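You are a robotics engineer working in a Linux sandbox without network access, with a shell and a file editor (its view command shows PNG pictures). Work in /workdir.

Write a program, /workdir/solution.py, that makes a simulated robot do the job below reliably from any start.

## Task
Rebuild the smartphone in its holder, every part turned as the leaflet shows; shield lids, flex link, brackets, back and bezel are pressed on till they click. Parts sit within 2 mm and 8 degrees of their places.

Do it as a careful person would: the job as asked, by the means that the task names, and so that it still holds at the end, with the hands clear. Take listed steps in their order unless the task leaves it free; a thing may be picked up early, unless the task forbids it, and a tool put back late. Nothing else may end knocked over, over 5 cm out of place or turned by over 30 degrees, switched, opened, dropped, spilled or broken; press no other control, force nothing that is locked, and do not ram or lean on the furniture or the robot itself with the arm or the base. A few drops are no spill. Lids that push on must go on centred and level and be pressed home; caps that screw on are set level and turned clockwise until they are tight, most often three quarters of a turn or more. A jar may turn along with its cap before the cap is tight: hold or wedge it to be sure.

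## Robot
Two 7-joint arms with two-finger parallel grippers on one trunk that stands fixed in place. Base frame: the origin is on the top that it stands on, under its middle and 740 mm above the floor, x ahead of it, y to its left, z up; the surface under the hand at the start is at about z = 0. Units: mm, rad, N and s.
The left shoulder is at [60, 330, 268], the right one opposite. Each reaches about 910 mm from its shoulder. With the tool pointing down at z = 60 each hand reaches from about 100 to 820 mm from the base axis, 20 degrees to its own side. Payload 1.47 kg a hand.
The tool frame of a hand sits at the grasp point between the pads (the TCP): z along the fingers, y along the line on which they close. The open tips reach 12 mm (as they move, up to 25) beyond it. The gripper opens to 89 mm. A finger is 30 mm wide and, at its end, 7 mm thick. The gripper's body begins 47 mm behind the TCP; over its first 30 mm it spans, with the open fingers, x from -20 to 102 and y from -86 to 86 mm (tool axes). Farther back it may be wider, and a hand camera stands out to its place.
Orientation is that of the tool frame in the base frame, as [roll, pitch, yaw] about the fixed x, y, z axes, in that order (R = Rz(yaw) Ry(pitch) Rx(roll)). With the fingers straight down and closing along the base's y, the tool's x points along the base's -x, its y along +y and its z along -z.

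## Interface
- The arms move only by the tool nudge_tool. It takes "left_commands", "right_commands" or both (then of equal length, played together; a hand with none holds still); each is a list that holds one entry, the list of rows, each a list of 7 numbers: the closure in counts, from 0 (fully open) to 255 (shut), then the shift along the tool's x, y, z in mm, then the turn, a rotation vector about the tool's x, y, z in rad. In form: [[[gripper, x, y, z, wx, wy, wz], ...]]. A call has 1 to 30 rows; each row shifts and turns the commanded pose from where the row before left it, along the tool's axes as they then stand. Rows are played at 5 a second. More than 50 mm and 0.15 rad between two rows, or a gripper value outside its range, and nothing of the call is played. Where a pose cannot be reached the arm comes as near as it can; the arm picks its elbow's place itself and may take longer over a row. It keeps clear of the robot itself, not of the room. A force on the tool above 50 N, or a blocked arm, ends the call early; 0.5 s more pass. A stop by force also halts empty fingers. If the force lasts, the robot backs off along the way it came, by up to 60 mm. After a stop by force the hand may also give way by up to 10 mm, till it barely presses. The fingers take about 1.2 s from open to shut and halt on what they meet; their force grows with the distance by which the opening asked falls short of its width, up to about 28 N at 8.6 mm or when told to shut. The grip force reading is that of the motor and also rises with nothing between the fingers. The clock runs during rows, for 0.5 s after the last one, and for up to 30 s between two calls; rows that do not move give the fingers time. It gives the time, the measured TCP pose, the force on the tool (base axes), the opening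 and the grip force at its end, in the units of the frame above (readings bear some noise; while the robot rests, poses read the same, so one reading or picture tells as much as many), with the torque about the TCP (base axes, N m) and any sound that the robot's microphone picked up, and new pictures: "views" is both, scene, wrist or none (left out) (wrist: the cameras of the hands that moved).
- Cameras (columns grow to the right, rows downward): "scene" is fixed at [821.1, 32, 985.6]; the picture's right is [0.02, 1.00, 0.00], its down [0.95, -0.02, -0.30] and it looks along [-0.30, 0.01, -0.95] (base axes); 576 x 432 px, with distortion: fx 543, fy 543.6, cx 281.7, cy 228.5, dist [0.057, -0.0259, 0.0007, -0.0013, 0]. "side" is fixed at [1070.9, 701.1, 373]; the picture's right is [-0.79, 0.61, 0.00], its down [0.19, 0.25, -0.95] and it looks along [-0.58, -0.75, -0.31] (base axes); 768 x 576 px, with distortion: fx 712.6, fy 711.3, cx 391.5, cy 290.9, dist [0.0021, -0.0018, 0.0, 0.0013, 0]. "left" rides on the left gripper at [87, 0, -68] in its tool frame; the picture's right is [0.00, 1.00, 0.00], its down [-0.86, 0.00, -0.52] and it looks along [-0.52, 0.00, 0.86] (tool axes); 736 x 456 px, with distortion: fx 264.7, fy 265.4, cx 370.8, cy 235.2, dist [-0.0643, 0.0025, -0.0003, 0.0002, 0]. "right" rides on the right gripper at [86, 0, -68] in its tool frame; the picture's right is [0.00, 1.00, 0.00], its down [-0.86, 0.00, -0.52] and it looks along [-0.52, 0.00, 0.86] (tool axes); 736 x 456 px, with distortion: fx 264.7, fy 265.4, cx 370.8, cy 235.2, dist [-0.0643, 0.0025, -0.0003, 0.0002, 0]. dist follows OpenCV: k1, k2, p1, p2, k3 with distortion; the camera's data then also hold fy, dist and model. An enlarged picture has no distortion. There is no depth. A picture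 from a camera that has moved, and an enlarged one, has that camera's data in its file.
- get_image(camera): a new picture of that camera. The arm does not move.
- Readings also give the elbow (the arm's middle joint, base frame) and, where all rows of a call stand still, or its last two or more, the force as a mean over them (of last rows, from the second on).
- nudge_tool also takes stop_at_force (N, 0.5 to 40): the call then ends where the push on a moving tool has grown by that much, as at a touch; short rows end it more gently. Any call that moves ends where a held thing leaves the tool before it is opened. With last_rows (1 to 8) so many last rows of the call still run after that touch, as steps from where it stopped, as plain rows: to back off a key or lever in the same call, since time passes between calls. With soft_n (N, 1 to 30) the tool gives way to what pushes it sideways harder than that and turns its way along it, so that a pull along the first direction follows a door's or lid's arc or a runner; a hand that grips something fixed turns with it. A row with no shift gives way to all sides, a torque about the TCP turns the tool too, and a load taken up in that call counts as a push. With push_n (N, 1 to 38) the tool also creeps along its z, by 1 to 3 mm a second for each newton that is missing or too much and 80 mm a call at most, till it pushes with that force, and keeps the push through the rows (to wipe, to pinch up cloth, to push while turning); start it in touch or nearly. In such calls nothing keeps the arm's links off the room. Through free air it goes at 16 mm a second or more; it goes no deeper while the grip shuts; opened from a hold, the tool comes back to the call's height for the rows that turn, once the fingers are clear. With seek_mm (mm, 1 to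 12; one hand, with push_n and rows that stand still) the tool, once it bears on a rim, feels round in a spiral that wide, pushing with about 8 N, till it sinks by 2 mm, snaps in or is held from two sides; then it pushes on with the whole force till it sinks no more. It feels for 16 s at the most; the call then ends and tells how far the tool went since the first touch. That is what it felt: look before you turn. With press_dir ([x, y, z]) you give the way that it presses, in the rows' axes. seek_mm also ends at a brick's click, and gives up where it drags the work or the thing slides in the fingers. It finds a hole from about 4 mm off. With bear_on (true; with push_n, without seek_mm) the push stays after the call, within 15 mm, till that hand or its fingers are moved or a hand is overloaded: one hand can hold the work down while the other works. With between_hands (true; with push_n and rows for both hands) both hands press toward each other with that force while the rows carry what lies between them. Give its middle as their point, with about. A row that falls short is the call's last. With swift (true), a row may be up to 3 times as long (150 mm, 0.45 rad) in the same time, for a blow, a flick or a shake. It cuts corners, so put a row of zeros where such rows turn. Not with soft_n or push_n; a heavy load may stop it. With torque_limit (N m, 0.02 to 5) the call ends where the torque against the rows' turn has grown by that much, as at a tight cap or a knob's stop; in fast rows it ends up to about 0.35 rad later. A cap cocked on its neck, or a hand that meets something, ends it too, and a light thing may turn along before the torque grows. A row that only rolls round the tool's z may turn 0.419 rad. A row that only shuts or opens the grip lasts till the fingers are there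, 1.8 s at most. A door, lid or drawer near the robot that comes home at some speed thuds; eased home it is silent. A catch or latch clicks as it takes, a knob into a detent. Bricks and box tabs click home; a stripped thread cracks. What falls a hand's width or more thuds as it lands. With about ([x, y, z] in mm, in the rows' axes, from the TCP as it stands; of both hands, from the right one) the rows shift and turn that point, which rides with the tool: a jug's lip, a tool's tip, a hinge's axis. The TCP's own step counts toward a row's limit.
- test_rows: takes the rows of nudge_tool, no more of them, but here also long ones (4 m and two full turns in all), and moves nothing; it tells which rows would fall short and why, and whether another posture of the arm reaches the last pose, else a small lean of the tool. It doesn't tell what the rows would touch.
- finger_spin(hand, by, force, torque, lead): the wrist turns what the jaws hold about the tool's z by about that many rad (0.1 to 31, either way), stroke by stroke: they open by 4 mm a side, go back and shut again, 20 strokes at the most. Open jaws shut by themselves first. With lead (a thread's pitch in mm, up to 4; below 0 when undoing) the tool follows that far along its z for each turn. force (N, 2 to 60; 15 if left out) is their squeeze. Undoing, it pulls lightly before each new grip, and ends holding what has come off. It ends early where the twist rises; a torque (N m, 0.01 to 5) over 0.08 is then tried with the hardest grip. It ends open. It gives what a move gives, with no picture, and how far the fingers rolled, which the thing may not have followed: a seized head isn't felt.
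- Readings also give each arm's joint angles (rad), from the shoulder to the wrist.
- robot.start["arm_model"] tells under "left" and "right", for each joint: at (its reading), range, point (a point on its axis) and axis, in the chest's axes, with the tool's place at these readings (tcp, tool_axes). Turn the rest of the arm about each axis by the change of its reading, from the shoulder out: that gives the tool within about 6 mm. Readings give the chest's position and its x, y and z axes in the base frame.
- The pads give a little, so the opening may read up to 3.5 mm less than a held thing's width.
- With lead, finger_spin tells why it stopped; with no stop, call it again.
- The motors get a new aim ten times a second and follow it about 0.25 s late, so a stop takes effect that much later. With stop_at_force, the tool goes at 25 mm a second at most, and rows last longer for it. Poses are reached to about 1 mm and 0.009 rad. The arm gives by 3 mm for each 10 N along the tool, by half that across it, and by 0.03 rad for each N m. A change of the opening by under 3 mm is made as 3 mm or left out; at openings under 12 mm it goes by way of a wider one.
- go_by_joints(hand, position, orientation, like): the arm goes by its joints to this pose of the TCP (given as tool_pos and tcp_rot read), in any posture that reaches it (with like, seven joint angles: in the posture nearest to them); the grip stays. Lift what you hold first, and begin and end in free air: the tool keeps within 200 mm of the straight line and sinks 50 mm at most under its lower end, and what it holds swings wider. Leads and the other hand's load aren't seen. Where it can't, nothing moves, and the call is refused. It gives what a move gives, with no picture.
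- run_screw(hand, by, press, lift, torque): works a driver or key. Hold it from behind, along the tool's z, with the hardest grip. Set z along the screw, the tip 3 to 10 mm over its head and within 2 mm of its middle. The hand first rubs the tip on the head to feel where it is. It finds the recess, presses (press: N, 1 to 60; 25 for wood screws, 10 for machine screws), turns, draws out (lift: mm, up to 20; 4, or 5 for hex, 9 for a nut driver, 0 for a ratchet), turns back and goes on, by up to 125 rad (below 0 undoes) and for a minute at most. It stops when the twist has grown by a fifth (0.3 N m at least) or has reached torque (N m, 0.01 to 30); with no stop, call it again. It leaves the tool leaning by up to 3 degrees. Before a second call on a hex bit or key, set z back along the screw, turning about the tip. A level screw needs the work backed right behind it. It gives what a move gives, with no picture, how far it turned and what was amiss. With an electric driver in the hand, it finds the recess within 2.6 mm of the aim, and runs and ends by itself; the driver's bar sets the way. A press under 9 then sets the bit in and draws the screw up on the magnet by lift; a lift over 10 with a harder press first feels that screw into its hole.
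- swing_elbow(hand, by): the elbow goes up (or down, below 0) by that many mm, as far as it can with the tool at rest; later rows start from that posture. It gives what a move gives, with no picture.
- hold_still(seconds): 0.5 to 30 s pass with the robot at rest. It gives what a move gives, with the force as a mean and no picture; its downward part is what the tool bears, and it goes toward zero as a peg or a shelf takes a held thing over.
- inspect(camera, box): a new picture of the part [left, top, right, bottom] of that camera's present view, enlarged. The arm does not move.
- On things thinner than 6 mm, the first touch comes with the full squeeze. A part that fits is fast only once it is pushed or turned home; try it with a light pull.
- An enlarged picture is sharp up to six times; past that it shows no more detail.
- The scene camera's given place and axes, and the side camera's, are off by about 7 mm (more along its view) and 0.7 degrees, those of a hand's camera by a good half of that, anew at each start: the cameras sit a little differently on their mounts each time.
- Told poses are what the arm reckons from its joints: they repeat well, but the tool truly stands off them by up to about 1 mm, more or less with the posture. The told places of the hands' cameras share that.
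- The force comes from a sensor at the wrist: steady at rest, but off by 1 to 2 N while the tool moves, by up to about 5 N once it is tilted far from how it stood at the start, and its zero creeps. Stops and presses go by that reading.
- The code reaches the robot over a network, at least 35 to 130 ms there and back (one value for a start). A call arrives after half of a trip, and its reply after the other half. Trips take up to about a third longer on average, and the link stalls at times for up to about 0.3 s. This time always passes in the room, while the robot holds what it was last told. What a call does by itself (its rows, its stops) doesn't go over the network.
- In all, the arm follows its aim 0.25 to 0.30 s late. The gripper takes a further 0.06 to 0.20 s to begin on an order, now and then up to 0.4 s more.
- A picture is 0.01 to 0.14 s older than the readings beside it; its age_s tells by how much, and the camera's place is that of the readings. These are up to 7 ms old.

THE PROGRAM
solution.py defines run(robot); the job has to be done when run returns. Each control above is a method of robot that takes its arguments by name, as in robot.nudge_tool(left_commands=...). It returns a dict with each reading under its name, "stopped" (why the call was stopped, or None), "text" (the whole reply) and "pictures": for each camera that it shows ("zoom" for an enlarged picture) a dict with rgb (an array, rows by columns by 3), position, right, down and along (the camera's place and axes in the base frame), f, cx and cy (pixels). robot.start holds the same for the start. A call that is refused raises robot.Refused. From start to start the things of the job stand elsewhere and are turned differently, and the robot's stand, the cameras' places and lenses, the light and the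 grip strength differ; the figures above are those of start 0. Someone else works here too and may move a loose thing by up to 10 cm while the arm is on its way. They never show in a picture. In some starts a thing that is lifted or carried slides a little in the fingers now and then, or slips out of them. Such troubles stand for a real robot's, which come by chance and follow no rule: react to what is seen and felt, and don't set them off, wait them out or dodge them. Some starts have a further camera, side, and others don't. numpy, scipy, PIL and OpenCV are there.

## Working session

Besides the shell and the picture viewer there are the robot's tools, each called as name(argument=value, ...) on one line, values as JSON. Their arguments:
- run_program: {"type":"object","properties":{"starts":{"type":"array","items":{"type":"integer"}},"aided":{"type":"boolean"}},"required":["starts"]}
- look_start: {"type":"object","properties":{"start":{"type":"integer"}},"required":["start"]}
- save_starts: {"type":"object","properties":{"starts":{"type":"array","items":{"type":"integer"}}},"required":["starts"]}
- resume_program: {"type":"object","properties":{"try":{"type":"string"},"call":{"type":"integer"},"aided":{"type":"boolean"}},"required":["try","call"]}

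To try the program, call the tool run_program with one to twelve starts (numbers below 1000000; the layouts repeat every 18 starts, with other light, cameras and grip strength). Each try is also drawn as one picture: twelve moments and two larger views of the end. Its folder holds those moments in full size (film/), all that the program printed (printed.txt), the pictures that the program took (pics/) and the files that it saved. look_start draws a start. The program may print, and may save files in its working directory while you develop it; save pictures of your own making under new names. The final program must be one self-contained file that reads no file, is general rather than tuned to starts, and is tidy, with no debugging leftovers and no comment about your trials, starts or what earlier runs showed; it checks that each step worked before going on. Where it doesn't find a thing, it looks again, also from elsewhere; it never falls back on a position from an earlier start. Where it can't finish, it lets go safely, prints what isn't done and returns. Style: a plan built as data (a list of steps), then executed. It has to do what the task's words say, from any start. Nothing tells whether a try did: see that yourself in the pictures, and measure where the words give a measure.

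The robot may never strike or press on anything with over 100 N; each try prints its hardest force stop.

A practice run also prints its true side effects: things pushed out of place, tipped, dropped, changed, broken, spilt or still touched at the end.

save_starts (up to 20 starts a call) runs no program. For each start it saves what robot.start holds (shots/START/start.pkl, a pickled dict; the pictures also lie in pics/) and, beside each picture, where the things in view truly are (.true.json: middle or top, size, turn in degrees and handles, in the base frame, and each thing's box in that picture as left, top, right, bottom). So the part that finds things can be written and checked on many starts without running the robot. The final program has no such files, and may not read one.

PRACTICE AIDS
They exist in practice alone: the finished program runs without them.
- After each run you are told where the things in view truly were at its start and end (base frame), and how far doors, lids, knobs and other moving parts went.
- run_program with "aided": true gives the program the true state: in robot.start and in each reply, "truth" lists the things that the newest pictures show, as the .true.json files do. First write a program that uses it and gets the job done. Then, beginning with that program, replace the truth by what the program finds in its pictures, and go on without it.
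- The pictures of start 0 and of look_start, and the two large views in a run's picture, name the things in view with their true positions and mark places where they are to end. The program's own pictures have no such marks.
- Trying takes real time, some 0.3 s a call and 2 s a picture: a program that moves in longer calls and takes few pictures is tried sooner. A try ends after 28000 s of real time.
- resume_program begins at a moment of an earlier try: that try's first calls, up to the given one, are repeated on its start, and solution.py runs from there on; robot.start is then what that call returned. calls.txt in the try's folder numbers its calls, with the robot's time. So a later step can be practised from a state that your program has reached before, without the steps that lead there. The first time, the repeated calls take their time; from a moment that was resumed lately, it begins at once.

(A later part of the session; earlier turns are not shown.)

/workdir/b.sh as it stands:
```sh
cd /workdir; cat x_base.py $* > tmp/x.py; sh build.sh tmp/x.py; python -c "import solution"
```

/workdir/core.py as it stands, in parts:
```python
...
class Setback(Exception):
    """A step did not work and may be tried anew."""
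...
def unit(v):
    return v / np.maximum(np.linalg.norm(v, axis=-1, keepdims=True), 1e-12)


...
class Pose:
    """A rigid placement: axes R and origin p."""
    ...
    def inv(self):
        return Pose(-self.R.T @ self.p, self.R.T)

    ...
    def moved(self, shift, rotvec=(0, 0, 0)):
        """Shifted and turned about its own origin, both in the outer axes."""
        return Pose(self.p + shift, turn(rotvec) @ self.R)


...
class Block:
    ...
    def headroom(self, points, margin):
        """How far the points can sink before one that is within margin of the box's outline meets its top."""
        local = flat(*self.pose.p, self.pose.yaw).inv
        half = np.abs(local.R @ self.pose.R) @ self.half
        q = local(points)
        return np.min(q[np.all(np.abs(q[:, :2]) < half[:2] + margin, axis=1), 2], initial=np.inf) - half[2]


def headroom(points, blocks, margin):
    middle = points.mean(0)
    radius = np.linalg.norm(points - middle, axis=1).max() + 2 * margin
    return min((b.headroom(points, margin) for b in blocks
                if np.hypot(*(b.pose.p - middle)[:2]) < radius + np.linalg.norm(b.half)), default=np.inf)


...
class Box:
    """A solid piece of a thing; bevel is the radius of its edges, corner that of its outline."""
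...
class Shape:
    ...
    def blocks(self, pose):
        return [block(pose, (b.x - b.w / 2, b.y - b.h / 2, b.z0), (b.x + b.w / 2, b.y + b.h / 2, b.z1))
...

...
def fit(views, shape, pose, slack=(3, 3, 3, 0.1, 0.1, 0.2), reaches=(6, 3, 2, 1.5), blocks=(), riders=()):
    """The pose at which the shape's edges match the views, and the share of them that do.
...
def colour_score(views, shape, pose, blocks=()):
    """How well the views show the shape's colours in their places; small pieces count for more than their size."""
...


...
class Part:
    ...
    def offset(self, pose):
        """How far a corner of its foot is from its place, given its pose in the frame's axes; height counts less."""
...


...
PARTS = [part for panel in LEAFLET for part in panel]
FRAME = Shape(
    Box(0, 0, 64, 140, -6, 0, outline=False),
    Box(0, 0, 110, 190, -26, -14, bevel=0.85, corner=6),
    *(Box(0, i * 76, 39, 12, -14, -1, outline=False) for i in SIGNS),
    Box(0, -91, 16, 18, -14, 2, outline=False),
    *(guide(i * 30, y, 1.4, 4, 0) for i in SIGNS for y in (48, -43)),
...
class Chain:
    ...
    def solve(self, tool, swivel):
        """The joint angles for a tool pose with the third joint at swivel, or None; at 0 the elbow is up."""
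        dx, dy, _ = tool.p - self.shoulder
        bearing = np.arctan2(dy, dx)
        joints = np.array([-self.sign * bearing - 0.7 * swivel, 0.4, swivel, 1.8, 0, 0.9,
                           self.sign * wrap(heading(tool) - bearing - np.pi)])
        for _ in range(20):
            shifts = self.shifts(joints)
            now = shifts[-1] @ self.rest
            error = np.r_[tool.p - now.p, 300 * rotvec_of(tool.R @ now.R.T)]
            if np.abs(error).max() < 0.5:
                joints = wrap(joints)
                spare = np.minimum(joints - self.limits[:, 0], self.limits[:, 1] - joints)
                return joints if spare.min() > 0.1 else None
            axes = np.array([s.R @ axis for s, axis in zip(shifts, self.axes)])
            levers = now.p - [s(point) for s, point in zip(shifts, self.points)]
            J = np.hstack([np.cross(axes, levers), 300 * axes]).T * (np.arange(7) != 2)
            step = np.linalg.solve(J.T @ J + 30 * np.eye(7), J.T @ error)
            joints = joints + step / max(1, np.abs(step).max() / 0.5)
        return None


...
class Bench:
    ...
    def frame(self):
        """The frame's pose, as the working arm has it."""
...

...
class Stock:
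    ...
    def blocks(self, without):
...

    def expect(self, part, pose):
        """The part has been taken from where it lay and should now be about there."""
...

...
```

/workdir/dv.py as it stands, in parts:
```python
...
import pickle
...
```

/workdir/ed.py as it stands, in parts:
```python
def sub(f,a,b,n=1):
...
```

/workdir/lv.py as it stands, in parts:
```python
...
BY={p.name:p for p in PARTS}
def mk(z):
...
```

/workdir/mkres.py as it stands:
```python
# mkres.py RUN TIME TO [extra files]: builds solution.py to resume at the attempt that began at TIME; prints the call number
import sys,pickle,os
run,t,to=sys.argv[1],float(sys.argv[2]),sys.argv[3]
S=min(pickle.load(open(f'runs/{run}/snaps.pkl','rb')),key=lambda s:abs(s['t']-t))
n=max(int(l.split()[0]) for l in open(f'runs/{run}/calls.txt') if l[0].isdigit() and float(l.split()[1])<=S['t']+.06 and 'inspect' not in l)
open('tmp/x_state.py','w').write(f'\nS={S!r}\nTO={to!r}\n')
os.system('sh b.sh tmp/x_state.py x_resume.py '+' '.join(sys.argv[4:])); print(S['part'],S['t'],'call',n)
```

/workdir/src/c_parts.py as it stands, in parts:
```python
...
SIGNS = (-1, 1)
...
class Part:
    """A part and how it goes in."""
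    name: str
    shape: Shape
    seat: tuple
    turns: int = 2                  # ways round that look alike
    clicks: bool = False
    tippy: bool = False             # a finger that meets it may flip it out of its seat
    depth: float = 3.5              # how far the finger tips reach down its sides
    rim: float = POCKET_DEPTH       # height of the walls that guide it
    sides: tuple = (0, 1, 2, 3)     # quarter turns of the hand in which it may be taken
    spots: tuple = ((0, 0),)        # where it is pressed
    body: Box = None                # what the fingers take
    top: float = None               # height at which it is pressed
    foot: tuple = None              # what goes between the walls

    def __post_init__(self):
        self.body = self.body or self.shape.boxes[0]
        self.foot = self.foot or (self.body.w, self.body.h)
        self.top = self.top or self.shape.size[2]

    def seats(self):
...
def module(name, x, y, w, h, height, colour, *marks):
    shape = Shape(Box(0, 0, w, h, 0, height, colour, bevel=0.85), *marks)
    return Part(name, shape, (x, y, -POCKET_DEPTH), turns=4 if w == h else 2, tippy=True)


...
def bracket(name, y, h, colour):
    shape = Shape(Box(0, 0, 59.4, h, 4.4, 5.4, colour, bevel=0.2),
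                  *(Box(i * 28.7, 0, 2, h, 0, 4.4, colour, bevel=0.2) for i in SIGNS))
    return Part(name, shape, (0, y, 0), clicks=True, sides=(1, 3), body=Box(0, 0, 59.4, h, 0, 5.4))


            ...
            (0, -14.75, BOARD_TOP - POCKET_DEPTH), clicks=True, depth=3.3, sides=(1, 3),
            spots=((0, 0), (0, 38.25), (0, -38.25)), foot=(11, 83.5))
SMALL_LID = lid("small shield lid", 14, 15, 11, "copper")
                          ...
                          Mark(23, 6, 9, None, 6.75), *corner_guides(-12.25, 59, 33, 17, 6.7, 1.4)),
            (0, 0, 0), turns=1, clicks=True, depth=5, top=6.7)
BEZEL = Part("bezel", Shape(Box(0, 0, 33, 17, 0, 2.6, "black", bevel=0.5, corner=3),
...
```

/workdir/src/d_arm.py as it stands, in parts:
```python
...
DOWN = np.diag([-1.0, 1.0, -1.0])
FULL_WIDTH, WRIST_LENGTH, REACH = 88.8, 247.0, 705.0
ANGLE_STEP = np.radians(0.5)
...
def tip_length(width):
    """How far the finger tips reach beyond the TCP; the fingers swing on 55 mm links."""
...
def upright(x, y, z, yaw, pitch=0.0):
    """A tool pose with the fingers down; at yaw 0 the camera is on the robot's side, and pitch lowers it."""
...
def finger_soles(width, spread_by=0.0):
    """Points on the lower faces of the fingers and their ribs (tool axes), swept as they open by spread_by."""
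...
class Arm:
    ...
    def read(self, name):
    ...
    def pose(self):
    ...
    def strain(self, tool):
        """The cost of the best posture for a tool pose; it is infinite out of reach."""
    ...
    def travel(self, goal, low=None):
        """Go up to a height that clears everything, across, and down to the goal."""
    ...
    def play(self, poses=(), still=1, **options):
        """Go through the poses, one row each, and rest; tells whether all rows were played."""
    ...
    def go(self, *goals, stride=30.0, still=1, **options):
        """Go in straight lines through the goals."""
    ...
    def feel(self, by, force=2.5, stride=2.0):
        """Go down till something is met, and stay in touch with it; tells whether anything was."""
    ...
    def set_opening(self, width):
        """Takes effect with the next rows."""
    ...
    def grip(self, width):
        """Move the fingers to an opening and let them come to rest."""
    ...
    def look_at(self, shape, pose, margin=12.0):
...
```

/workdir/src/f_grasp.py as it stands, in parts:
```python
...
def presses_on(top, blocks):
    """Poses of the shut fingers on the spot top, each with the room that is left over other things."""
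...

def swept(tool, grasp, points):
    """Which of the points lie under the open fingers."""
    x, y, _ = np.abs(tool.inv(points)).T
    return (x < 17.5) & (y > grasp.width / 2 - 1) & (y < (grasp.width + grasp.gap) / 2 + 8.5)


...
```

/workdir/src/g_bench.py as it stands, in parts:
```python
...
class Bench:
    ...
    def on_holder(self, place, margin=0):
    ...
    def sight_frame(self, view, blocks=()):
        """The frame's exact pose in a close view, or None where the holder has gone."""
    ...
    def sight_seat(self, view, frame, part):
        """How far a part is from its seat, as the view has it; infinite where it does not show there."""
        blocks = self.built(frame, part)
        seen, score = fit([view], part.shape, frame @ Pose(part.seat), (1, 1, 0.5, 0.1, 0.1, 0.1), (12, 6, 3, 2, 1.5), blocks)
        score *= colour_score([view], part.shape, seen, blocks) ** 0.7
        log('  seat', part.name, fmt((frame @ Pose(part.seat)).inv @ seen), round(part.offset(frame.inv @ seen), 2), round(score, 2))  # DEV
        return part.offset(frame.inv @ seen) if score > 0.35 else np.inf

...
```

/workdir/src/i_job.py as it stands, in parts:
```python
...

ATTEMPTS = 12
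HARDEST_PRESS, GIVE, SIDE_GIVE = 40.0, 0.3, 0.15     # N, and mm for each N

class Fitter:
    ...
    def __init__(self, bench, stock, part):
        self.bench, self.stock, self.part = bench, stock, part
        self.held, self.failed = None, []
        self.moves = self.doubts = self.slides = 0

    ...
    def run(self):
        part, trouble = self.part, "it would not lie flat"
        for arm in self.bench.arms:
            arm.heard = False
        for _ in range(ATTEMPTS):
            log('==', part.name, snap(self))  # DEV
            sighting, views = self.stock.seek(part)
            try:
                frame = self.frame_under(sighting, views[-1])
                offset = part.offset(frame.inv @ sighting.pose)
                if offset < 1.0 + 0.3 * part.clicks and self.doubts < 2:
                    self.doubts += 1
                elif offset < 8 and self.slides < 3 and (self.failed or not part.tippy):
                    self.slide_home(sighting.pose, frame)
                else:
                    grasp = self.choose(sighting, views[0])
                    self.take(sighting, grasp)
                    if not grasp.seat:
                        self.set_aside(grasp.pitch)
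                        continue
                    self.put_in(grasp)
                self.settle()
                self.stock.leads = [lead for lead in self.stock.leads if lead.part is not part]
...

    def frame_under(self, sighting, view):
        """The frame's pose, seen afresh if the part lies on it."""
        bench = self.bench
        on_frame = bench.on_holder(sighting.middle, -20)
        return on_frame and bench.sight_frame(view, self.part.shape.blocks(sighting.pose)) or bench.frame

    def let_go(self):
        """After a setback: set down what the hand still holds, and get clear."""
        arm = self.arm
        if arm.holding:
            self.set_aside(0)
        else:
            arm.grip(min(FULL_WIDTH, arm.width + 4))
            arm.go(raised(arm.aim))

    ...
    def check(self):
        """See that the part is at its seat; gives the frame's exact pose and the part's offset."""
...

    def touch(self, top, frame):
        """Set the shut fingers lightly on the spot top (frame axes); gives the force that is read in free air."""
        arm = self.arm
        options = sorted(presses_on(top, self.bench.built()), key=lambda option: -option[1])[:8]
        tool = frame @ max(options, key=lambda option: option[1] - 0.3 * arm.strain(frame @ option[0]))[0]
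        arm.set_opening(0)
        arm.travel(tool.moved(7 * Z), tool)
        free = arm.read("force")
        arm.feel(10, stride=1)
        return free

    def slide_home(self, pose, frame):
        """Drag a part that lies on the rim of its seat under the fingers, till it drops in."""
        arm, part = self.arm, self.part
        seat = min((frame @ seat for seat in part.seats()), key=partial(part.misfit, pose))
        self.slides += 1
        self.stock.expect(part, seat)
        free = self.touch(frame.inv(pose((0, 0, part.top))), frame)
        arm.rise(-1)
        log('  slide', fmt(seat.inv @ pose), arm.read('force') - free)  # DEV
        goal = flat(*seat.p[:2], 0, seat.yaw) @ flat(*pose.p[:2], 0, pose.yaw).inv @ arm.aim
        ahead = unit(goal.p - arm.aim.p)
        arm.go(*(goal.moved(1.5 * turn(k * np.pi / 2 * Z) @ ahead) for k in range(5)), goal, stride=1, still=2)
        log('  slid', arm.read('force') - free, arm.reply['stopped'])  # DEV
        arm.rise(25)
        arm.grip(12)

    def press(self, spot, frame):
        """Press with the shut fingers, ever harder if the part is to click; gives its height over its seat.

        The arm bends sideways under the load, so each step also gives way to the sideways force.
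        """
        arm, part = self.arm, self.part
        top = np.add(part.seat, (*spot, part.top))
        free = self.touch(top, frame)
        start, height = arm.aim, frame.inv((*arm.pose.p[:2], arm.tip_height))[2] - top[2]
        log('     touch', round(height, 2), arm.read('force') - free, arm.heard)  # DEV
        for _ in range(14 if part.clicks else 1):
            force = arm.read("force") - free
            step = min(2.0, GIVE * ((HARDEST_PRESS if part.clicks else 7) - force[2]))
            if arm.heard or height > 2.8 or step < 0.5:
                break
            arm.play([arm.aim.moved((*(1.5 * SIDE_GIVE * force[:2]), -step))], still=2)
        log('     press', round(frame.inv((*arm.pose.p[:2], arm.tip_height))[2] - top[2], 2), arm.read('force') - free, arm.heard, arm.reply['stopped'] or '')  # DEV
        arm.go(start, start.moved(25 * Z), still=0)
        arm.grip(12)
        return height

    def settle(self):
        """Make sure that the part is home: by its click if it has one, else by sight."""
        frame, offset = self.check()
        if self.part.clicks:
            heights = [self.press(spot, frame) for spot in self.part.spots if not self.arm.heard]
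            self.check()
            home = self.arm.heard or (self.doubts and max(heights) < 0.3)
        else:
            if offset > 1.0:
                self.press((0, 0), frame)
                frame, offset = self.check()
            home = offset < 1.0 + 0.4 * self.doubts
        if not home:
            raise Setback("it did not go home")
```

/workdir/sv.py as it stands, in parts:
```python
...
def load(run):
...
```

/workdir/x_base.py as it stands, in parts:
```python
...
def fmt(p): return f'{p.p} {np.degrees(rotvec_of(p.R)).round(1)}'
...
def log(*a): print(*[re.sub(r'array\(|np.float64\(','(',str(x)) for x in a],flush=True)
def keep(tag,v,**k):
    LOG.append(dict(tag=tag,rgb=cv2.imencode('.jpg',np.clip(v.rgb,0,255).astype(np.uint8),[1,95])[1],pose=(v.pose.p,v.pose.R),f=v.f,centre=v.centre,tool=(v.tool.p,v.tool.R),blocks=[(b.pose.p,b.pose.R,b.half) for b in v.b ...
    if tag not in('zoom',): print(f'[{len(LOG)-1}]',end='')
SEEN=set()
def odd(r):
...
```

```bash
cd /workdir
cat build.sh; cat ed.py; cat > t_seat.py <<'E'
from lv import *
import time
def built(seated,frame,without=None): return FRAME.blocks(frame)+[b for p in seated if p is not without for b in p.shape.blocks(frame@Pose(p.seat))]
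def one(v,F,part,blocks,start):
    seen,score=fit([v],part.shape,start,(1,1,0.5,0.1,0.1,0.1),(12,6,3,2,1.5),blocks)
    return score*colour_score([v],part.shape,seen,blocks)**.7,seen
def multi(v,F,part,blocks):
    seat=F@Pose(part.seat); out=[]
    for x,y in ((0,0),(1,0),(-1,0),(0,1),(0,-1)):
        start=seat@Pose((2*x,2*y,1.1*bool(x or y)))
        out.append(one(v,F,part,blocks,start))
    return out
for run in sys.argv[1:]:
    A=pickle.load(open(f'runs/{run}/log.pkl','rb'))
    for i,z in enumerate(A):
        if z['tag']=='after':
            part=BY[z['part']]; F=Pose(*z['F']); v=mk(z); blocks=built(PARTS[:PARTS.index(part)],F)
            out=multi(v,F,part,blocks)
            print(run[-2:],i,part.name[:12].ljust(12),' '.join(f'{s:.2f}/{part.offset(F.inv@p):.1f}' for s,p in out))
E
python t_seat.py 031_start19 029_start19 029_start20
```

```text
cd /workdir; cat src/[a-y]_*.py > core.py; cat core.py $1 > solution.py
def sub(f,a,b,n=1):
    f='/workdir/src/'+f; s=open(f).read(); assert s.count(a)>=1,(f,a); open(f,'w').write(s.replace(a,b) if n==0 else s.replace(a,b,n))
19 2 battery      0.59/0.8 0.52/4.3 0.90/2.9 0.70/2.2 0.49/2.3
19 48 earpiece     0.86/0.3 0.45/2.0 0.59/2.1 0.53/1.2 0.80/0.8
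19 78 front camera 0.84/0.3 0.88/0.9 0.56/0.9 0.54/2.1 0.36/2.0
19 88 wide camera  0.71/0.6 0.34/2.3 0.73/1.6 0.33/2.6 0.23/2.3
19 98 main camera  0.81/0.5 0.34/1.5 0.79/1.3 0.80/0.9 0.27/1.7
19 108 charging boa 0.87/0.2 0.86/0.7 0.43/2.1 0.44/2.1 0.85/0.9
19 117 headphone ja 0.97/0.5 0.94/1.3 0.39/2.7 0.61/1.7 0.73/2.3
19 126 ringer       0.91/0.3 0.96/0.9 0.65/1.0 0.53/2.2 0.59/2.7
19 136 vibration un 0.57/0.3 0.26/2.7 0.36/2.5 0.28/1.5 0.54/1.1
19 150 antenna      0.99/0.2 0.16/2.7 0.17/3.4 0.77/2.2 0.80/2.2
19 159 fingerprint  0.95/0.3 0.95/0.6 0.35/1.6 0.95/0.4 0.95/0.8
19 169 main board   0.90/0.2 0.61/0.9 0.90/0.4 0.32/2.6 0.90/0.5
20 40 earpiece     0.85/0.3 0.44/2.3 0.44/1.8 0.77/0.7 0.52/1.1
20 49 front camera 0.78/0.1 0.85/1.0 0.28/1.8 0.45/1.8 0.42/2.2
20 58 wide camera  0.65/1.0 0.37/2.4 0.66/1.4 0.22/1.7 0.22/1.9
20 59 wide camera  0.73/0.5 0.73/1.2 0.24/1.4 0.42/1.0 0.24/1.8
20 69 main camera  0.71/0.6 0.37/1.3 0.67/1.5 0.63/1.0 0.23/2.1
20 79 charging boa 0.85/0.3 0.84/0.5 0.43/2.1 0.52/2.3 0.84/0.6
20 88 headphone ja 0.88/0.3 0.94/1.3 0.33/3.6 0.59/1.8 0.62/2.3
20 97 ringer       0.86/0.2 0.87/0.8 0.58/0.8 0.50/2.6 0.51/2.3
20 107 vibration un 0.53/0.3 0.24/3.1 0.38/2.5 0.21/1.6 0.49/0.9
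20 120 antenna      0.95/0.2 0.25/3.3 0.24/3.3 0.96/1.3 0.70/2.0
20 129 fingerprint  0.95/0.3 0.29/1.7 0.38/2.1 0.96/0.8 0.66/1.3
20 139 main board   0.86/0.2 0.86/0.4 0.86/0.3 0.29/3.4 0.86/0.4
20 149 battery      0.92/0.6 0.93/0.8 0.92/0.8 0.85/1.7 0.93/1.3
20 159 small shield 0.85/0.8 0.36/2.5 0.39/2.6 0.44/1.3 0.51/1.8
20 160 small shield 0.92/0.1 0.59/2.0 0.76/1.0 0.23/1.5 0.28/2.4
20 169 large shield 0.62/0.7 0.36/1.7 0.29/2.3 0.33/1.3 0.42/1.5
20 170 large shield 0.91/0.4 0.59/1.8 0.74/1.4 0.44/3.1 0.49/1.4
20 179 flex link    0.65/0.9 0.68/1.1 0.68/1.1 0.67/1.0 0.67/1.2
20 180 flex link    0.77/0.4 0.74/0.5 0.76/0.5 0.82/1.1 0.77/0.9
20 190 black bracke 0.68/1.8 0.72/1.6 0.61/1.1 0.22/2.7 0.72/1.2
20 191 black bracke 0.72/1.5 0.74/2.1 0.70/2.4 0.17/3.9 0.77/4.0
20 200 silver brack 0.59/1.0 0.56/1.7 0.60/1.0 0.63/1.3 0.58/0.6
20 201 silver brack 0.78/0.4 0.76/1.9 0.72/2.4 0.78/1.3 0.83/1.3
20 211 back         0.87/1.1 0.86/1.3 0.86/1.2 0.85/1.5 0.86/1.3
20 212 back         0.82/0.8 0.74/1.8 0.88/0.8 0.68/1.8 0.81/0.7
20 262 bezel        0.74/1.2 0.74/0.7 0.74/0.9 0.25/2.3 0.48/2.2
20 263 bezel        0.84/0.4 0.75/0.7 0.46/1.0 0.29/2.3 0.77/0.5
```

```bash
cd /workdir; cat > e1.py <<'E'
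from ed import sub
import re
sub('c_parts.py','''    tippy: bool = False             # a finger that meets it may flip it out of its seat
''','''    tippy: bool = False             # a finger that meets it may flip it out of its seat
    tall: bool = False              # it can be taken again from the rim of its seat
''')
sub('c_parts.py','turns=4 if w == h else 2, tippy=True)','turns=4 if w == h else 2, tippy=True, tall=True)')
sub('c_parts.py','clicks=True, sides=(1, 3), body=Box(0, 0, 59.4','clicks=True, tall=True, sides=(1, 3), body=Box(0, 0, 59.4')
sub('c_parts.py','(0, 0, 0), turns=1, clicks=True, depth=5','(0, 0, 0), turns=1, clicks=True, tall=True, depth=5')
sub('f_grasp.py','''def swept(''','''def strokes_on(part, pose, blocks):
    """Sideways strokes of the shut fingers that push a part back over its seat: merit, start and end (frame axes)."""
    seat = min(part.seats(), key=partial(part.misfit, pose))
    for box, side in itertools.product({id(b): b for b in (part.body, *part.ends)}.values(), range(4)):
        tool = seat @ upright(box.x, box.y, tip_length(0), side * np.pi / 2)
        corners = pose([(box.x + i * box.w / 2, box.y + j * box.h / 2, box.z1) for i in SIGNS for j in SIGNS])
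        reach, half = tool.inv(corners)[:, 1], (box.h, box.w)[side % 2] / 2
        overhang, edge = reach.max() - half, corners[np.argsort(reach)[2:], 2].mean() - seat.p[2]
        for offset in np.arange(-12, 12.1, 3):
            end = tool @ Pose((offset, half + FINGER_THICKNESS, 0))
            start = end @ Pose((0, max(overhang, 0) + 2, 0))
            soles = np.vstack([each(finger_soles(0)) for each in (start, end)])
            lift = max(edge - 3.5, 0.3 - headroom(soles, blocks, 0.3))
            merit = min(overhang, 1.5) + 0.1 * overhang + 0.5 * (edge - box.z1) + min(edge - lift, 2.5) - 0.03 * abs(offset)
            yield merit, start.moved(lift * Z), end.moved(lift * Z)


def swept(''')
sub('f_grasp.py','{id(b): b for b in (part.body, *part.ends)}.values()','part.shape.boxes[:part.ends]')
sub('c_parts.py','''    body: Box = None ''','''    ends: int = 1                   # how many of its boxes have a seat of their own
    body: Box = None ''')
sub('c_parts.py','foot=(11, 83.5))','ends=2, foot=(11, 83.5))')
sub('d_arm.py','FULL_WIDTH, WRIST_LENGTH, REACH = 88.8, 247.0, 705.0','FULL_WIDTH, FINGER_THICKNESS, WRIST_LENGTH, REACH = 88.8, 7.0, 247.0, 705.0')
s=open('src/i_job.py').read()
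a=s.index('    def slide_home'); b=s.index('    def press(')
s=s[:a]+'''    def push_home(self, pose):
        """Push a part that lies on the rim of its seat from the side, till it drops in."""
        arm, bench, part = self.arm, self.bench, self.part
        self.pushes += 1
        self.stock.expect(part, bench.frame @ Pose(part.seat))
        strokes = sorted(strokes_on(part, pose, bench.built()), key=lambda stroke: -stroke[0])[:12]
        merit, start, end = max(strokes, key=lambda stroke: stroke[0] - 0.3 * arm.strain(bench.frame @ stroke[1]))
        arm.set_opening(0)
        arm.travel((bench.frame @ start).moved(12 * Z), bench.frame @ start)
        frame = bench.sight_frame(arm.look_at(FRAME, bench.frame), part.shape.blocks(bench.frame @ pose))
        if not frame:
            raise Setback("the holder has moved")
        start, end = frame @ start, frame @ end
        drop = np.floor(arm.tip_height - start.p[2] + tip_length(0))
        log('  push', fmt(Pose(part.seat).inv @ pose), round(merit, 2), fmt(frame.inv @ start), round(arm.tip_height - drop - frame.p[2], 2))  # DEV
        if not arm.go(arm.aim.moved(-drop * Z), stride=2, stop_at_force=2.5):
            raise Setback("the fingers met something")
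        low, ahead = arm.aim, unit(end.p - start.p)
        stroke = (end.p - arm.pose.p) @ ahead + 0.3 + 0.3 * self.pushes
        arm.go(low.moved(stroke * ahead), stride=1, still=2, stop_at_force=8)
        log('  pushed', round((arm.pose.p - end.p) @ ahead, 2), arm.read('force'), arm.reply['stopped'])  # DEV
        arm.go(low, low.moved(28 * Z), still=0)
        arm.grip(12)

'''+s[b:]
a=s.index('    def frame_under'); b=s.index('    def let_go')
s=s[:a]+'''    def on_frame(self, sighting, views):
        """The part's pose in the frame's axes; if it lies on the frame, it is measured against that anew."""
        bench, shape = self.bench, self.part.shape
        if bench.on_holder(sighting.middle, -20):
            frames = [bench.sight_frame(view, shape.blocks(sighting.pose)) for view in views]
            if all(frames):
                for view, frame in zip(views, frames):
                    view.pose = bench.frame @ frame.inv @ view.pose
                sighting.pose, _ = fit(views, shape, sighting.pose, (1, 1, 1, 0.1, 0.1, 0.1), blocks=bench.built(bench.frame))
                log('  on frame', fmt(Pose(self.part.seat).inv @ bench.frame.inv @ sighting.pose), round(_, 2))  # DEV
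        return bench.frame.inv @ sighting.pose

'''+s[b:]
open('src/i_job.py','w').write(s)
sub('i_job.py','''                frame = self.frame_under(sighting, views[-1])
                offset = part.offset(frame.inv @ sighting.pose)
''','''                pose = self.on_frame(sighting, views)
                offset = part.offset(pose)
''')
sub('i_job.py','''                elif offset < 8 and self.slides < 3 and (self.failed or not part.tippy):
                    self.slide_home(sighting.pose, frame)
''','''                elif offset < 8 and self.pushes < 4 and (self.failed or not part.tall):
                    self.push_home(pose)
''')
sub('i_job.py','self.slides','self.pushes',0)
sub('i_job.py','''    def touch(self, top, frame):
        """Set the shut fingers lightly on the spot top (frame axes); gives the force that is read in free air."""
        arm = self.arm
''','''    def touch(self, top, frame):
        """Set the shut fingers lightly on the spot top (frame axes); gives the force that is read in free air."""
        arm = self.arm
''')
sub('g_bench.py','''        blocks = self.built(frame, part)
        seen, score = fit([view], part.shape, frame @ Pose(part.seat), (1, 1, 0.5, 0.1, 0.1, 0.1), (12, 6, 3, 2, 1.5), blocks)
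        score *= colour_score([view], part.shape, seen, blocks) ** 0.7
''','''        blocks, found = self.built(frame, part), []
        for shift in (0 * Z, *(2 * sign * axis + Z for axis in (X, Y) for sign in SIGNS)):
            start = frame @ Pose(part.seat + shift)
            seen, score = fit([view], part.shape, start, (1, 1, 0.5, 0.1, 0.1, 0.1), (12, 6, 3, 2, 1.5), blocks)
            found.append((score * colour_score([view], part.shape, seen, blocks) ** 0.7 - 0.13 * shift.any(), seen))
        score, seen = max(found, key=lambda item: item[0])
''')
E
python e1.py; python mkres.py 029_start19 1074 battery
```

```text
battery 1074.0 call 806
```

resume_program(try="029_start19", call=806)

```text
start 19: the program ran to its end; ended at 1365 s after 229 calls; force stops 0; side effects: none; picture: runs/032_start19/film.png
truly, at the start (base frame, mm): clamped phone frame middle [485.0, 0.0, 18.0], turned 90.0 degrees; main camera middle [628.0, -169.0, 7.0], turned -64.0 degrees; wide camera middle [644.0, 85.0, 7.0], turned 28.0 degrees; front camera middle [615.0, -264.0, 7.0], turned -157.0 degrees; earpiece middle [443.0, -205.0, 9.0], turned -171.0 degrees; ringer module middle [633.0, 8.0, 7.0], turned 166.0 degrees; headphone jack middle [659.0, -50.0, 7.0], turned 116.0 degrees; vibration unit middle [582.0, 211.0, 7.0], turned -32.0 degrees; antenna module middle [679.0, -222.0, 4.0], turned -34.0 degrees; fingerprint sensor middle [622.0, -346.0, 7.0], turned 163.0 degrees; green main board middle [530.0, -170.0, 15.0], turned 90.0 degrees; blue charging board middle [546.0, 140.0, 16.0], turned 90.0 degrees; smartphone battery middle [565.0, -270.0, 16.0], turned 90.0 degrees; large shield lid middle [610.0, -130.0, 15.0], turned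 90.0 degrees; small shield lid middle [610.0, -190.0, 15.0], turned 90.0 degrees; main flex link middle [480.0, 210.0, 14.0], turned 90.0 degrees
truly, at the end (base frame, mm): clamped phone frame middle [485.0, 0.0, 18.0], turned 90.0 degrees; main camera middle [426.0, -20.0, 31.0], turned -180.0 degrees; wide camera middle [426.0, -5.0, 31.0], turned 90.0 degrees; front camera middle [426.0, 8.0, 31.0], turned -89.0 degrees; earpiece middle [426.0, 20.0, 31.0], turned -91.0 degrees; ringer module middle [542.0, -20.0, 31.0], turned -90.0 degrees; headphone jack middle [542.0, 19.0, 31.0], turned 89.0 degrees; vibration unit middle [520.0, 23.0, 31.0], turned 90.0 degrees; antenna module middle [499.0, 23.0, 31.0], turned 90.0 degrees; fingerprint sensor middle [479.0, 23.0, 31.0], turned -90.0 degrees; green main board middle [451.0, 0.0, 30.0], turned 90.0 degrees; blue charging board middle [542.0, 0.0, 31.0], turned 90.0 degrees; smartphone battery middle [500.0, -8.0, 32.0], turned 90.0 degrees; large shield lid middle [610.0, -130.0, 15.0], turned 90.0 degrees; small shield lid middle [610.0, -190.0, 15.0], turned 90.0 degrees; main flex link middle [480.0, 210.0, 14.0], turned 90.0 degrees
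][27]  refit [-0.04 -0.28  0.  ] 0.9
  above wanted 1.62
SETBACK the fingers met something
== battery 1264.3
[28][29]  close battery [500.5   -7.81  32.05] [('battery', ([500.39,  -7.55,  32.16]), 0, (0.74))]
   frame [-0.46  0.28  0.  ] 0.06 0.95
   frame [ 0.22 -0.55  0.01] -0.09 0.91
  on frame [-1.93 -0.22  1.27] [0.1 3.1 0.3] 0.9
 choose right cost 16.09 5.5 w 42 tool [ 0.    0.   25.12] [ 127.3 -127.3   -0. ] seat True lift 3.5 4.7 pitch 0.0
[30][31]  refit [-0.29  0.36  0.  ] 0.95
  above wanted 3.28
SETBACK the fingers met something
== battery 1283.0
[32][33]  close battery [500.39  -7.55  32.16] [('battery', ([500.42,  -7.85,  32.08]), 0, (0.72))]
   frame [-0.2   0.26 -0.07] 0.05 0.95
   frame [ 0.16 -0.19  0.02] 0.03 0.91
  on frame [-1.93 -0.22  1.21] [0.2 3.  0.3] 0.88
 choose right cost 19.63 6.56 w 60 tool [-4.5   0.   22.27] [180.  -0.   0.] seat True lift 4.5 5.7 pitch 0.0
[34][35]  refit [ 0.26 -0.21  0.  ] 0.96
  above wanted 0.95
SETBACK the fingers met something
== battery 1302.6
[36][37]  close battery [500.42  -7.85  32.08] [('battery', ([500.41,  -7.82,  32.41]), 0, (0.86))]
   frame [-0.19  0.27  0.04] 0.02 0.95
   frame [ 0.04 -0.02  0.02] -0.0 0.9
  on frame [-1.95 -0.21  1.22] [0.2 3.  0.3] 0.91
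 choose right cost 20.11 5.51 w 42 tool [ 0.    1.5  25.12] [ 127.3 -127.3   -0. ] seat True lift 3.5 4.7 pitch 0.0
[38][39]  refit [-0.13 -0.18  0.  ] 0.96
  above wanted 3.53
SETBACK the fingers met something
== battery 1321.3
[40][41]  close battery [500.41  -7.82  32.41] [('battery', ([500.56,  -7.92,  32.44]), 0, (0.86))]
   frame [ 0.12 -0.03 -0.  ] -0.1 0.95
   frame [-0.04 -0.16  0.03] 0.01 0.93
  on frame [-1.95 -0.21  1.19] [0.2 3.  0.3] 0.88
 choose right cost 23.58 6.56 w 60 tool [-4.5   0.   22.27] [180.  -0.   0.] seat True lift 4.5 5.7 pitch 0.0
[42][43]  refit [ 0.16 -0.25  0.  ] 0.85
  above wanted 1.07
SETBACK the fingers met something
== battery 1341.8
[44][45]  close battery [500.56  -7.92  32.44] [('battery', ([500.38,  -7.8 ,  32.38]), 0, (0.78))]
   frame [-0.07  0.22  0.08] 0.04 0.97
   frame [-0.08 -0.24  0.03] 0.01 0.86
  on frame [-1.96 -0.16  1.17] [-0.2  3.1  0.3] 0.96
 choose right cost 24.38 5.53 w 42 tool [-0.   -3.   25.12] [ 127.3 -127.3   -0. ] seat True lift 3.5 4.7 pitch 0.0
[46][47]  refit [-0.04  0.35  0.  ] 0.94
  above wanted 3.27
SETBACK the fingers met something
STEP SETBACK the fingers met something
Could not fit the battery: the fingers met something.
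Not done: fit the battery
real 364 cpu 17
```

```bash
cd /workdir; head -50 runs/032_start19/printed.txt | cut -c1-200
```

```text
== battery 1074.0
      TEXT 1075.8 hardest press of base, trunk or arm so far: 57 N
      TEXT 1075.8 stops so far: 2
[0][1]  close battery [499.6  -6.6  33. ] [('battery', ([500.36,  -8.32,  32.24]), 0, (0.77))]
   frame [ 0.05 -0.04  0.07] -0.02 0.96
   frame [-0.04 -0.28  0.01] 0.07 0.9
  on frame [-2.36 -0.16  1.19] [-0.3  3.   1.2] 0.96
   frame [0.01 0.29 0.  ] -0.07 0.94
  push [-2.36 -0.16  1.19] [-0.3  3.   1.2] 5.41 [-38.71 -15.    25.8 ] [-127.3  127.3    0. ] 1.98
  pushed -0.65 [-0.1 -2.2  1.1] None
   frame [ 0.15 -0.58  0.04] 0.11 0.84
[2]  seat battery [-0.47  0.96  0.15] [-0.7  2.4 -0.3] 1.08 0.98
     touch 1.55 [ 0.2 -0.2  2.6] False
     press 1.55 [0.3 0.3 3.7] False 
   frame [0.12 0.26 0.05] 0.0 0.86
[3]  seat battery [-1.72  0.36  1.16] [-1.4  2.7  0.4] 1.98 0.79
SETBACK it did not go home
== battery 1107.7
[4][5]  close battery [500.14  -6.31  30.86] [('battery', ([500.44,  -7.79,  32.67]), 0, (0.85))]
   frame [-0.22  0.34  0.  ] -0.04 0.96
   frame [-0.34 -0.23  0.03] 0.02 0.88
  on frame [-1.85 -0.15  1.14] [-0.2  3.3  0.4] 0.96
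   frame [ 0.41  0.07 -0.  ] -0.08 0.95
  push [-1.85 -0.15  1.14] [-0.2  3.3  0.4] 5.34 [-37.76 -15.    25.86] [ 127.3 -127.3    0. ] 1.98
  pushed -0.41 [ 0.  -2.1  1. ] None
   frame [ 0.1  -0.17  0.08] 0.07 0.87
[6]  seat battery [-0.47  0.96  0.14] [-0.6  2.3 -0.3] 1.06 0.98
     touch 1.42 [-0.3 -0.1  2.3] False
     press 1.42 [-1.3 -0.8  4.5] False 
   frame [-0.02  0.15  0.05] 0.06 0.84
[7]  seat battery [-1.72  0.47  1.13] [-1.4  2.8  0.4] 1.97 0.79
SETBACK it did not go home
== battery 1138.4
[8][9]  close battery [499.85  -6.22  30.86] [('battery', ([500.56,  -8.17,  32.45]), 0, (0.87))]
   frame [ 0.01 -0.21  0.06] -0.12 0.96
   frame [-0.14 -0.03 -0.01] 0.06 0.89
  on frame [-1.83 -0.14  1.18] [0.  3.2 0.4] 0.9
   frame [ 0.04  0.38 -0.02] -0.08 0.95
  push [-1.83 -0.14  1.18] [0.  3.2 0.4] 5.34 [-37.72 -15.    25.86] [-127.3  127.3    0. ] 2.2
  pushed -0.63 [-0.3 -2.6  1.2] None
   frame [ 0.16 -0.59  0.04] 0.13 0.84
[10]  seat battery [-0.43  0.94  0.14] [-0.5  2.4 -0.3] 1.04 0.98
     touch 1.55 [-0.3  0.   2.2] False
     press 1.45 [-1.6 -1.1  4.3] False 
   frame [0.08 0.1  0.11] 0.01 0.83
[11]  seat battery [-1.69  0.31  1.22] [-1.1  2.2  0.2] 1.83 0.79
SETBACK it did not go home
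== battery 1170.9
[12][13]  close battery [500.21  -6.42  30.86] [('battery', ([500.31,  -7.8 ,  32.08]), 0, (0.75))]
   frame [-0.34  0.47  0.09] -0.09 0.96
```

```bash
cd /workdir; cat > e1.py <<'E'
from ed import sub
sub('i_job.py','''        low, ahead = arm.aim, unit(end.p - start.p)
        stroke = (end.p - arm.pose.p) @ ahead + 0.3 + 0.3 * self.pushes
        arm.go(low.moved(stroke * ahead), stride=1, still=2, stop_at_force=8)
        log('  pushed', round((arm.pose.p - end.p) @ ahead, 2), arm.read('force'), arm.reply['stopped'])  # DEV
''','''        low, ahead, free = arm.aim, unit(end.p - start.p), arm.read("force")
        while (end.p - arm.pose.p) @ ahead > -0.3 * self.pushes and np.linalg.norm(arm.read("force") - free) < 10:
            arm.go(arm.aim.moved(ahead), still=2)
            log('  pushed', round((arm.pose.p - end.p) @ ahead, 2), arm.read('force') - free, arm.reply['stopped'])  # DEV
''')
sub('i_job.py','ATTEMPTS = 12','ATTEMPTS = 3')
E
python e1.py; python mkres.py 029_start19 1074 battery; sed -i 's/^ATTEMPTS = 3/ATTEMPTS = 12/' src/i_job.py
```

```text
battery 1074.0 call 806
```

resume_program(try="029_start19", call=806)

```text
start 19: the program ran to its end; ended at 1143 s after 58 calls; force stops 0; side effects: none; picture: runs/033_start19/film.png
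truly, at the start (base frame, mm): clamped phone frame middle [485.0, 0.0, 18.0], turned 90.0 degrees; main camera middle [628.0, -169.0, 7.0], turned -64.0 degrees; wide camera middle [644.0, 85.0, 7.0], turned 28.0 degrees; front camera middle [615.0, -264.0, 7.0], turned -157.0 degrees; earpiece middle [443.0, -205.0, 9.0], turned -171.0 degrees; ringer module middle [633.0, 8.0, 7.0], turned 166.0 degrees; headphone jack middle [659.0, -50.0, 7.0], turned 116.0 degrees; vibration unit middle [582.0, 211.0, 7.0], turned -32.0 degrees; antenna module middle [679.0, -222.0, 4.0], turned -34.0 degrees; fingerprint sensor middle [622.0, -346.0, 7.0], turned 163.0 degrees; green main board middle [530.0, -170.0, 15.0], turned 90.0 degrees; blue charging board middle [546.0, 140.0, 16.0], turned 90.0 degrees; smartphone battery middle [565.0, -270.0, 16.0], turned 90.0 degrees; large shield lid middle [610.0, -130.0, 15.0], turned 90.0 degrees; small shield lid middle [610.0, -190.0, 15.0], turned 90.0 degrees; main flex link middle [480.0, 210.0, 14.0], turned 90.0 degrees
truly, at the end (base frame, mm): clamped phone frame middle [485.0, 0.0, 18.0], turned 90.0 degrees; main camera middle [426.0, -20.0, 31.0], turned -180.0 degrees; wide camera middle [426.0, -5.0, 31.0], turned 90.0 degrees; front camera middle [426.0, 8.0, 31.0], turned -89.0 degrees; earpiece middle [426.0, 20.0, 31.0], turned -91.0 degrees; ringer module middle [542.0, -20.0, 31.0], turned -90.0 degrees; headphone jack middle [542.0, 19.0, 31.0], turned 89.0 degrees; vibration unit middle [520.0, 23.0, 31.0], turned 90.0 degrees; antenna module middle [499.0, 23.0, 31.0], turned 90.0 degrees; fingerprint sensor middle [479.0, 23.0, 31.0], turned -89.0 degrees; green main board middle [451.0, 0.0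, 30.0], turned 90.0 degrees; blue charging board middle [542.0, 0.0, 31.0], turned 90.0 degrees; smartphone battery middle [500.0, -6.0, 32.0], turned 90.0 degrees; large shield lid middle [610.0, -130.0, 15.0], turned 90.0 degrees; small shield lid middle [610.0, -190.0, 15.0], turned 90.0 degrees; main flex link middle [480.0, 210.0, 14.0], turned 90.0 degrees
== battery 1074.0
      TEXT 1075.8 hardest press of base, trunk or arm so far: 57 N
      TEXT 1075.8 stops so far: 2
[0][1]  close battery [499.6  -6.6  33. ] [('battery', ([500.29,  -8.4 ,  32.32]), 0, (0.78))]
   frame [-0.04 -0.13  0.06] 0.01 0.97
   frame [-0.1  -0.21  0.06] 0.05 0.89
  on frame [-2.36 -0.16  1.18] [-0.3  3.1  1.2] 0.97
   frame [0.04 0.16 0.01] -0.08 0.94
  push [-2.36 -0.16  1.18] [-0.3  3.1  1.2] 5.43 [-38.7  -15.    25.84] [-127.3  127.3   -0. ] 2.17
  pushed -3.2 [-0.3 -0.1 -0.2] None
  pushed -2.4 [ 0.1  0.  -0.1] None
  pushed -1.9 [-0.1 -0.1 -0.4] None
  pushed -1.2 [-0.8 -2.7  0.3] None
  pushed -0.9 [-0.9 -3.6  0.5] None
  pushed -0.7 [-2.  -4.9  1.5] None
  pushed -0.4 [-1.3 -5.6  1.4] None
  pushed 0.8 [-1.3 -6.4  1.5] None
   frame [0.15 0.26 0.05] -0.03 0.83
[2]  seat battery [-0.4   0.95  0.13] [-1.3  2.2 -0.2] 1.04 0.93
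     touch 1.54 [-0.4 -0.1  2.8] False
     press 1.54 [-1.7 -0.7  4.9] False 
   frame [ 0.1  -0.22  0.07] 0.09 0.85
[3]  seat battery [-0.47 -0.88  1.83] [0.4 1.  0.3] 1.58 0.78
SETBACK it did not go home
== battery 1115.4
[4][5]  close battery [499.99  -6.32  30.86] [('battery', ([500.66,  -6.79,  32.54]), 0, (0.74))]
   frame [0.09 0.05 0.06] -0.05 0.96
   frame [-0.24 -0.19  0.04] 0.08 0.89
  on frame [-0.8  -0.22  1.11] [-0.1  3.1  0.5] 0.95
   frame [ 0.41  0.34 -0.01] -0.11 0.94
  push [-0.8  -0.22  1.11] [-0.1  3.1  0.5] 4.46 [-36.77 -15.    25.75] [ 127.3 -127.3    0. ] 1.49
  pushed -1.54 [ 0.1 -0.1 -0.2] None
  pushed -0.04 [ 0.2 -0.1  0.1] None
  pushed -0.14 [0.  0.1 0.1] None
  pushed 0.36 [-0.3 -2.6  0.5] None
  pushed 0.46 [-0.3 -2.9  0.7] None
  pushed 1.46 [ 0.  -3.8  0.7] None
   frame [-0.32 -0.16  0.09] 0.05 0.82
[6]  seat battery [0.33 0.59 0.18] [-0.5  1.5 -0.1] 0.64 0.92
The phone is rebuilt.
real 90 cpu 3
```

```bash
cd /workdir; grep -hE "^ +(touch|press) -?[0-9]|^== " runs/029_start20/printed.txt runs/028_start18/printed.txt | cut -c1-100 | tail -75
```

```text
     press 16 -0.34 [-9.4  4.  16. ] True 
== silver bracket 1555.8
     press 4 1.0 [-1.9  0.4  4.2] False 
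     press 10 0.7 [-5.3  2.6 11.3] False 
     press 16 -0.5 [-7.7  4.2 15.2] True 
== back 1617.9
     press 4 2.07 [-0.4 -0.6  3.3] False 
     press 10 1.57 [-3.7  1.2  9.9] False 
     press 16 1.27 [-6.8  3.  16.3] False 
     press 22 1.07 [-10.    5.   21.9] False 
     press 30 0.88 [-13.9   7.3  30.2] False 
     press 38 0.78 [-16.1   9.5  37.7] False 
== back 1687.7
== back 1724.2
== back 1758.0
     press 4 2.18 [-0.7 -0.5  3.7] False 
     press 10 1.58 [-2.9  0.5  9.7] False 
     press 16 1.38 [-5.6  2.3 15.5] False 
     press 22 1.18 [-8.9  4.2 21.8] False 
     press 30 0.88 [-11.8   6.7  30.9] False 
     press 38 0.68 [-15.4   8.9  37.9] False 
== back 1837.5
== back 1871.2
== back 1911.1
     press 4 2.08 [-1.8  0.1  3.7] False 
     press 10 1.58 [-4.6  1.4 11.2] False 
     press 16 1.38 [-7.   2.8 16.2] False 
     press 22 1.18 [-9.3  5.1 21.6] False 
     press 30 0.88 [-13.7   7.7  30.1] False 
     press 38 0.78 [-16.7   9.1  37.4] False 
== back 1999.0
== back 2030.0
== back 2072.1
== back 2110.7
== back 2148.8
     press 4 2.18 [-0.7 -0.6  3.6] False 
     press 10 1.68 [-3.6  0.9  9.9] False 
     press 16 1.48 [-6.3  2.5 15.3] False 
     press 22 1.28 [-9.8  4.6 21.9] False 
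     press 30 1.08 [-13.9   7.1  30. ] False 
     press 38 0.88 [-16.1   9.2  37.4] False 
== back 2231.8
== back 2263.3
== back 2300.5
== back 2336.0
     press 4 1.99 [-0.8 -0.2  4. ] False 
     press 10 1.59 [-3.6  0.9 10.4] False 
     press 16 1.29 [-6.2  2.6 15.6] False 
     press 22 1.19 [-9.4  4.5 22. ] False 
     press 30 0.89 [-12.3   7.1  31. ] False 
     press 38 0.79 [-15.8   9.3  37.7] False 
== back 2403.3
== back 2435.4
== back 2473.9
== back 2515.5
== back 2557.6
     press 4 2.0 [-2.2  0.8  3.9] False 
     press 10 1.6 [-4.1  1.6  9.5] False 
     press 16 1.3 [-7.5  3.5 16.3] False 
     press 22 1.1 [-11.3   5.6  22.8] False 
     press 30 1.0 [-14.9   7.8  29.5] False 
     press 38 0.9 [-17.8   9.2  36.9] False 
== back 2642.1
== back 2673.2
== back 2713.4
     press 4 1.9 [-2.6  1.   5. ] False 
     press 10 1.7 [-4.1  1.6  9.5] False 
     press 16 1.4 [-7.5  3.7 16.1] False 
     press 22 1.3 [-10.4   5.5  21.1] False 
     press 30 0.8 [-15.6   8.5  30.7] False 
     press 38 0.7 [-18.5   9.9  38.2] False 
== back 2779.1
== back 2817.3
== back 2857.7
== back 2891.9
```

```bash
cd /workdir; grep -hE "^ +(touch|press) -?[0-9]|^== " runs/029_start20/printed.txt | cut -c1-100 | tail -30
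```

```text
     press -0.4 [-2.9  1.6  8.8] True 
== silver bracket 1049.5
     touch 0.9 [ 0.1 -0.3  1.8] False
     press -0.4 [-1.3  0.7  4.5] True 
== back 1108.0
     touch 1.01 [-0.2  0.4  2.7] False
     press 0.91 [-2.   1.4  6.6] False 
     press 0.81 [-1.4  1.4  9.1] False 
     press 0.71 [-3.3  2.5 12.8] False 
     press 0.71 [-4.1  2.2 15.9] False 
     press 0.31 [-3.1  2.  18.1] False 
     press 0.31 [-4.   2.5 20. ] False 
     press -0.49 [-4.6  2.1 22.1] True 
== bezel 1168.4
== bezel 1208.1
== bezel 1252.5
== bezel 1297.0
== bezel 1328.8
== bezel 1368.2
== bezel 1405.1
== bezel 1448.9
== bezel 1492.4
     touch 1.0 [-0.4  0.1  2.3] False
     press 0.9 [-2.3  0.8  6. ] False 
     press 0.8 [-1.8  0.8  8.1] False 
     press 0.6 [-3.5  1.4 11.5] False 
     press 0.6 [-3.3  0.7 12.7] False 
     press 0.5 [-3.3  1.5 15.6] False 
     press 0.4 [-3.7  1.1 18.2] False 
     press -0.5 [-2.8  0.8 19.5] True 
```

```bash
cd /workdir; cat > e1.py <<'E'
from ed import sub
sub('i_job.py','''        while (end.p - arm.pose.p) @ ahead > -0.3 * self.pushes and np.linalg.norm(arm.read("force") - free) < 10:
            arm.go(''','''        for _ in range(20):
            if (arm.pose.p - end.p) @ ahead > 0.2 * self.pushes or np.linalg.norm(arm.read("force") - free) > 9:
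                break
            arm.go(''')
sub('d_arm.py','FULL_WIDTH, FINGER_THICKNESS, WRIST_LENGTH, REACH = 88.8, 7.0,','FULL_WIDTH, TIP_THICKNESS, WRIST_LENGTH, REACH = 88.8, 5.7,')
sub('f_grasp.py','FINGER_THICKNESS','TIP_THICKNESS')
sub('f_grasp.py','''            merit = min(overhang, 1.5) + 0.1 * overhang + 0.5 * (edge - box.z1) + min(edge - lift, 2.5) - 0.03 * abs(offset)
''','''            need = np.clip(overhang, 0, 2) + 0.1 * overhang + edge - box.z1
            merit = need + np.interp(edge - lift, (0.3, 1, 2.5), (-3, 0, 0.6)) - 0.02 * abs(offset)
''')
s=open('src/i_job.py').read()
a=s.index('    def touch(self'); b=s.index('    def push_home')
s=s[:a]+s[b:]
a=s.index('    def press(')
s=s[:a]+'''    def press(self, spot, frame):
        """Press with the shut fingers, ever harder if the part is to click; gives its height over its seat.

        The arm bends sideways under the load, so each step also gives way to the sideways force.
        """
        arm, part = self.arm, self.part
        top = np.add(part.seat, (*spot, part.top))
        options = sorted(presses_on(top, self.bench.built()), key=lambda option: -option[1])[:8]
        tool = frame @ max(options, key=lambda option: option[1] - 0.3 * arm.strain(frame @ option[0]))[0]
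        arm.set_opening(0)
        arm.travel(tool.moved(7 * Z), tool)
        free = arm.read("force")
        arm.feel(10, stride=1)
        start = arm.aim
        for steps_left in range(14 if part.clicks else 1, -1, -1):
            force = arm.read("force") - free
            height = frame.inv((*arm.pose.p[:2], arm.tip_height))[2] - top[2] + SAG * force[2]
            step = min(2.0, GIVE * ((HARDEST_PRESS if part.clicks else 7) - force[2]))
            if start is arm.aim: log('     touch', round(height, 2), force)  # DEV
            if arm.heard or height > 2.8 or step < 0.5 or not steps_left:
                break
            arm.play([arm.aim.moved((*(1.5 * SIDE_GIVE * force[:2]), -step))], still=2)
        log('     press', round(height, 2), force, arm.heard, arm.reply['stopped'] or '')  # DEV
        arm.go(start, start.moved(25 * Z), still=0)
        arm.grip(12)
        return height

    def settle(self):
        """Make sure that the part is home: by its click if it has one, else by sight or by its height."""
        part = self.part
        frame, offset = self.check()
        if part.tippy and offset < 1.0:
            return
        heights = [self.press(spot, frame) for spot in part.spots if not self.arm.heard]
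        frame, offset = self.check()
        if part.clicks:
            home = self.arm.heard or (self.doubts and max(heights) < 0.35)
        else:
            home = offset < 1.0 + 0.4 * self.doubts if part.tippy else max(heights) < 0.7
        if not home:
            raise Setback("it did not go home")
'''
s=s.replace('HARDEST_PRESS, GIVE, SIDE_GIVE = 40.0, 0.3, 0.15     # N, and mm for each N','HARDEST_PRESS = 40.0\nGIVE, SIDE_GIVE, SAG = 0.3, 0.15, 0.025      # mm for each N: the arm along and across the tool, and the holder')
open('src/i_job.py','w').write(s)
sub('i_job.py','ATTEMPTS = 12','ATTEMPTS = 4')
E
python e1.py; python mkres.py 029_start19 1074 battery; sed -i 's/^ATTEMPTS = 4/ATTEMPTS = 12/' src/i_job.py
```

```text
battery 1074.0 call 806
```

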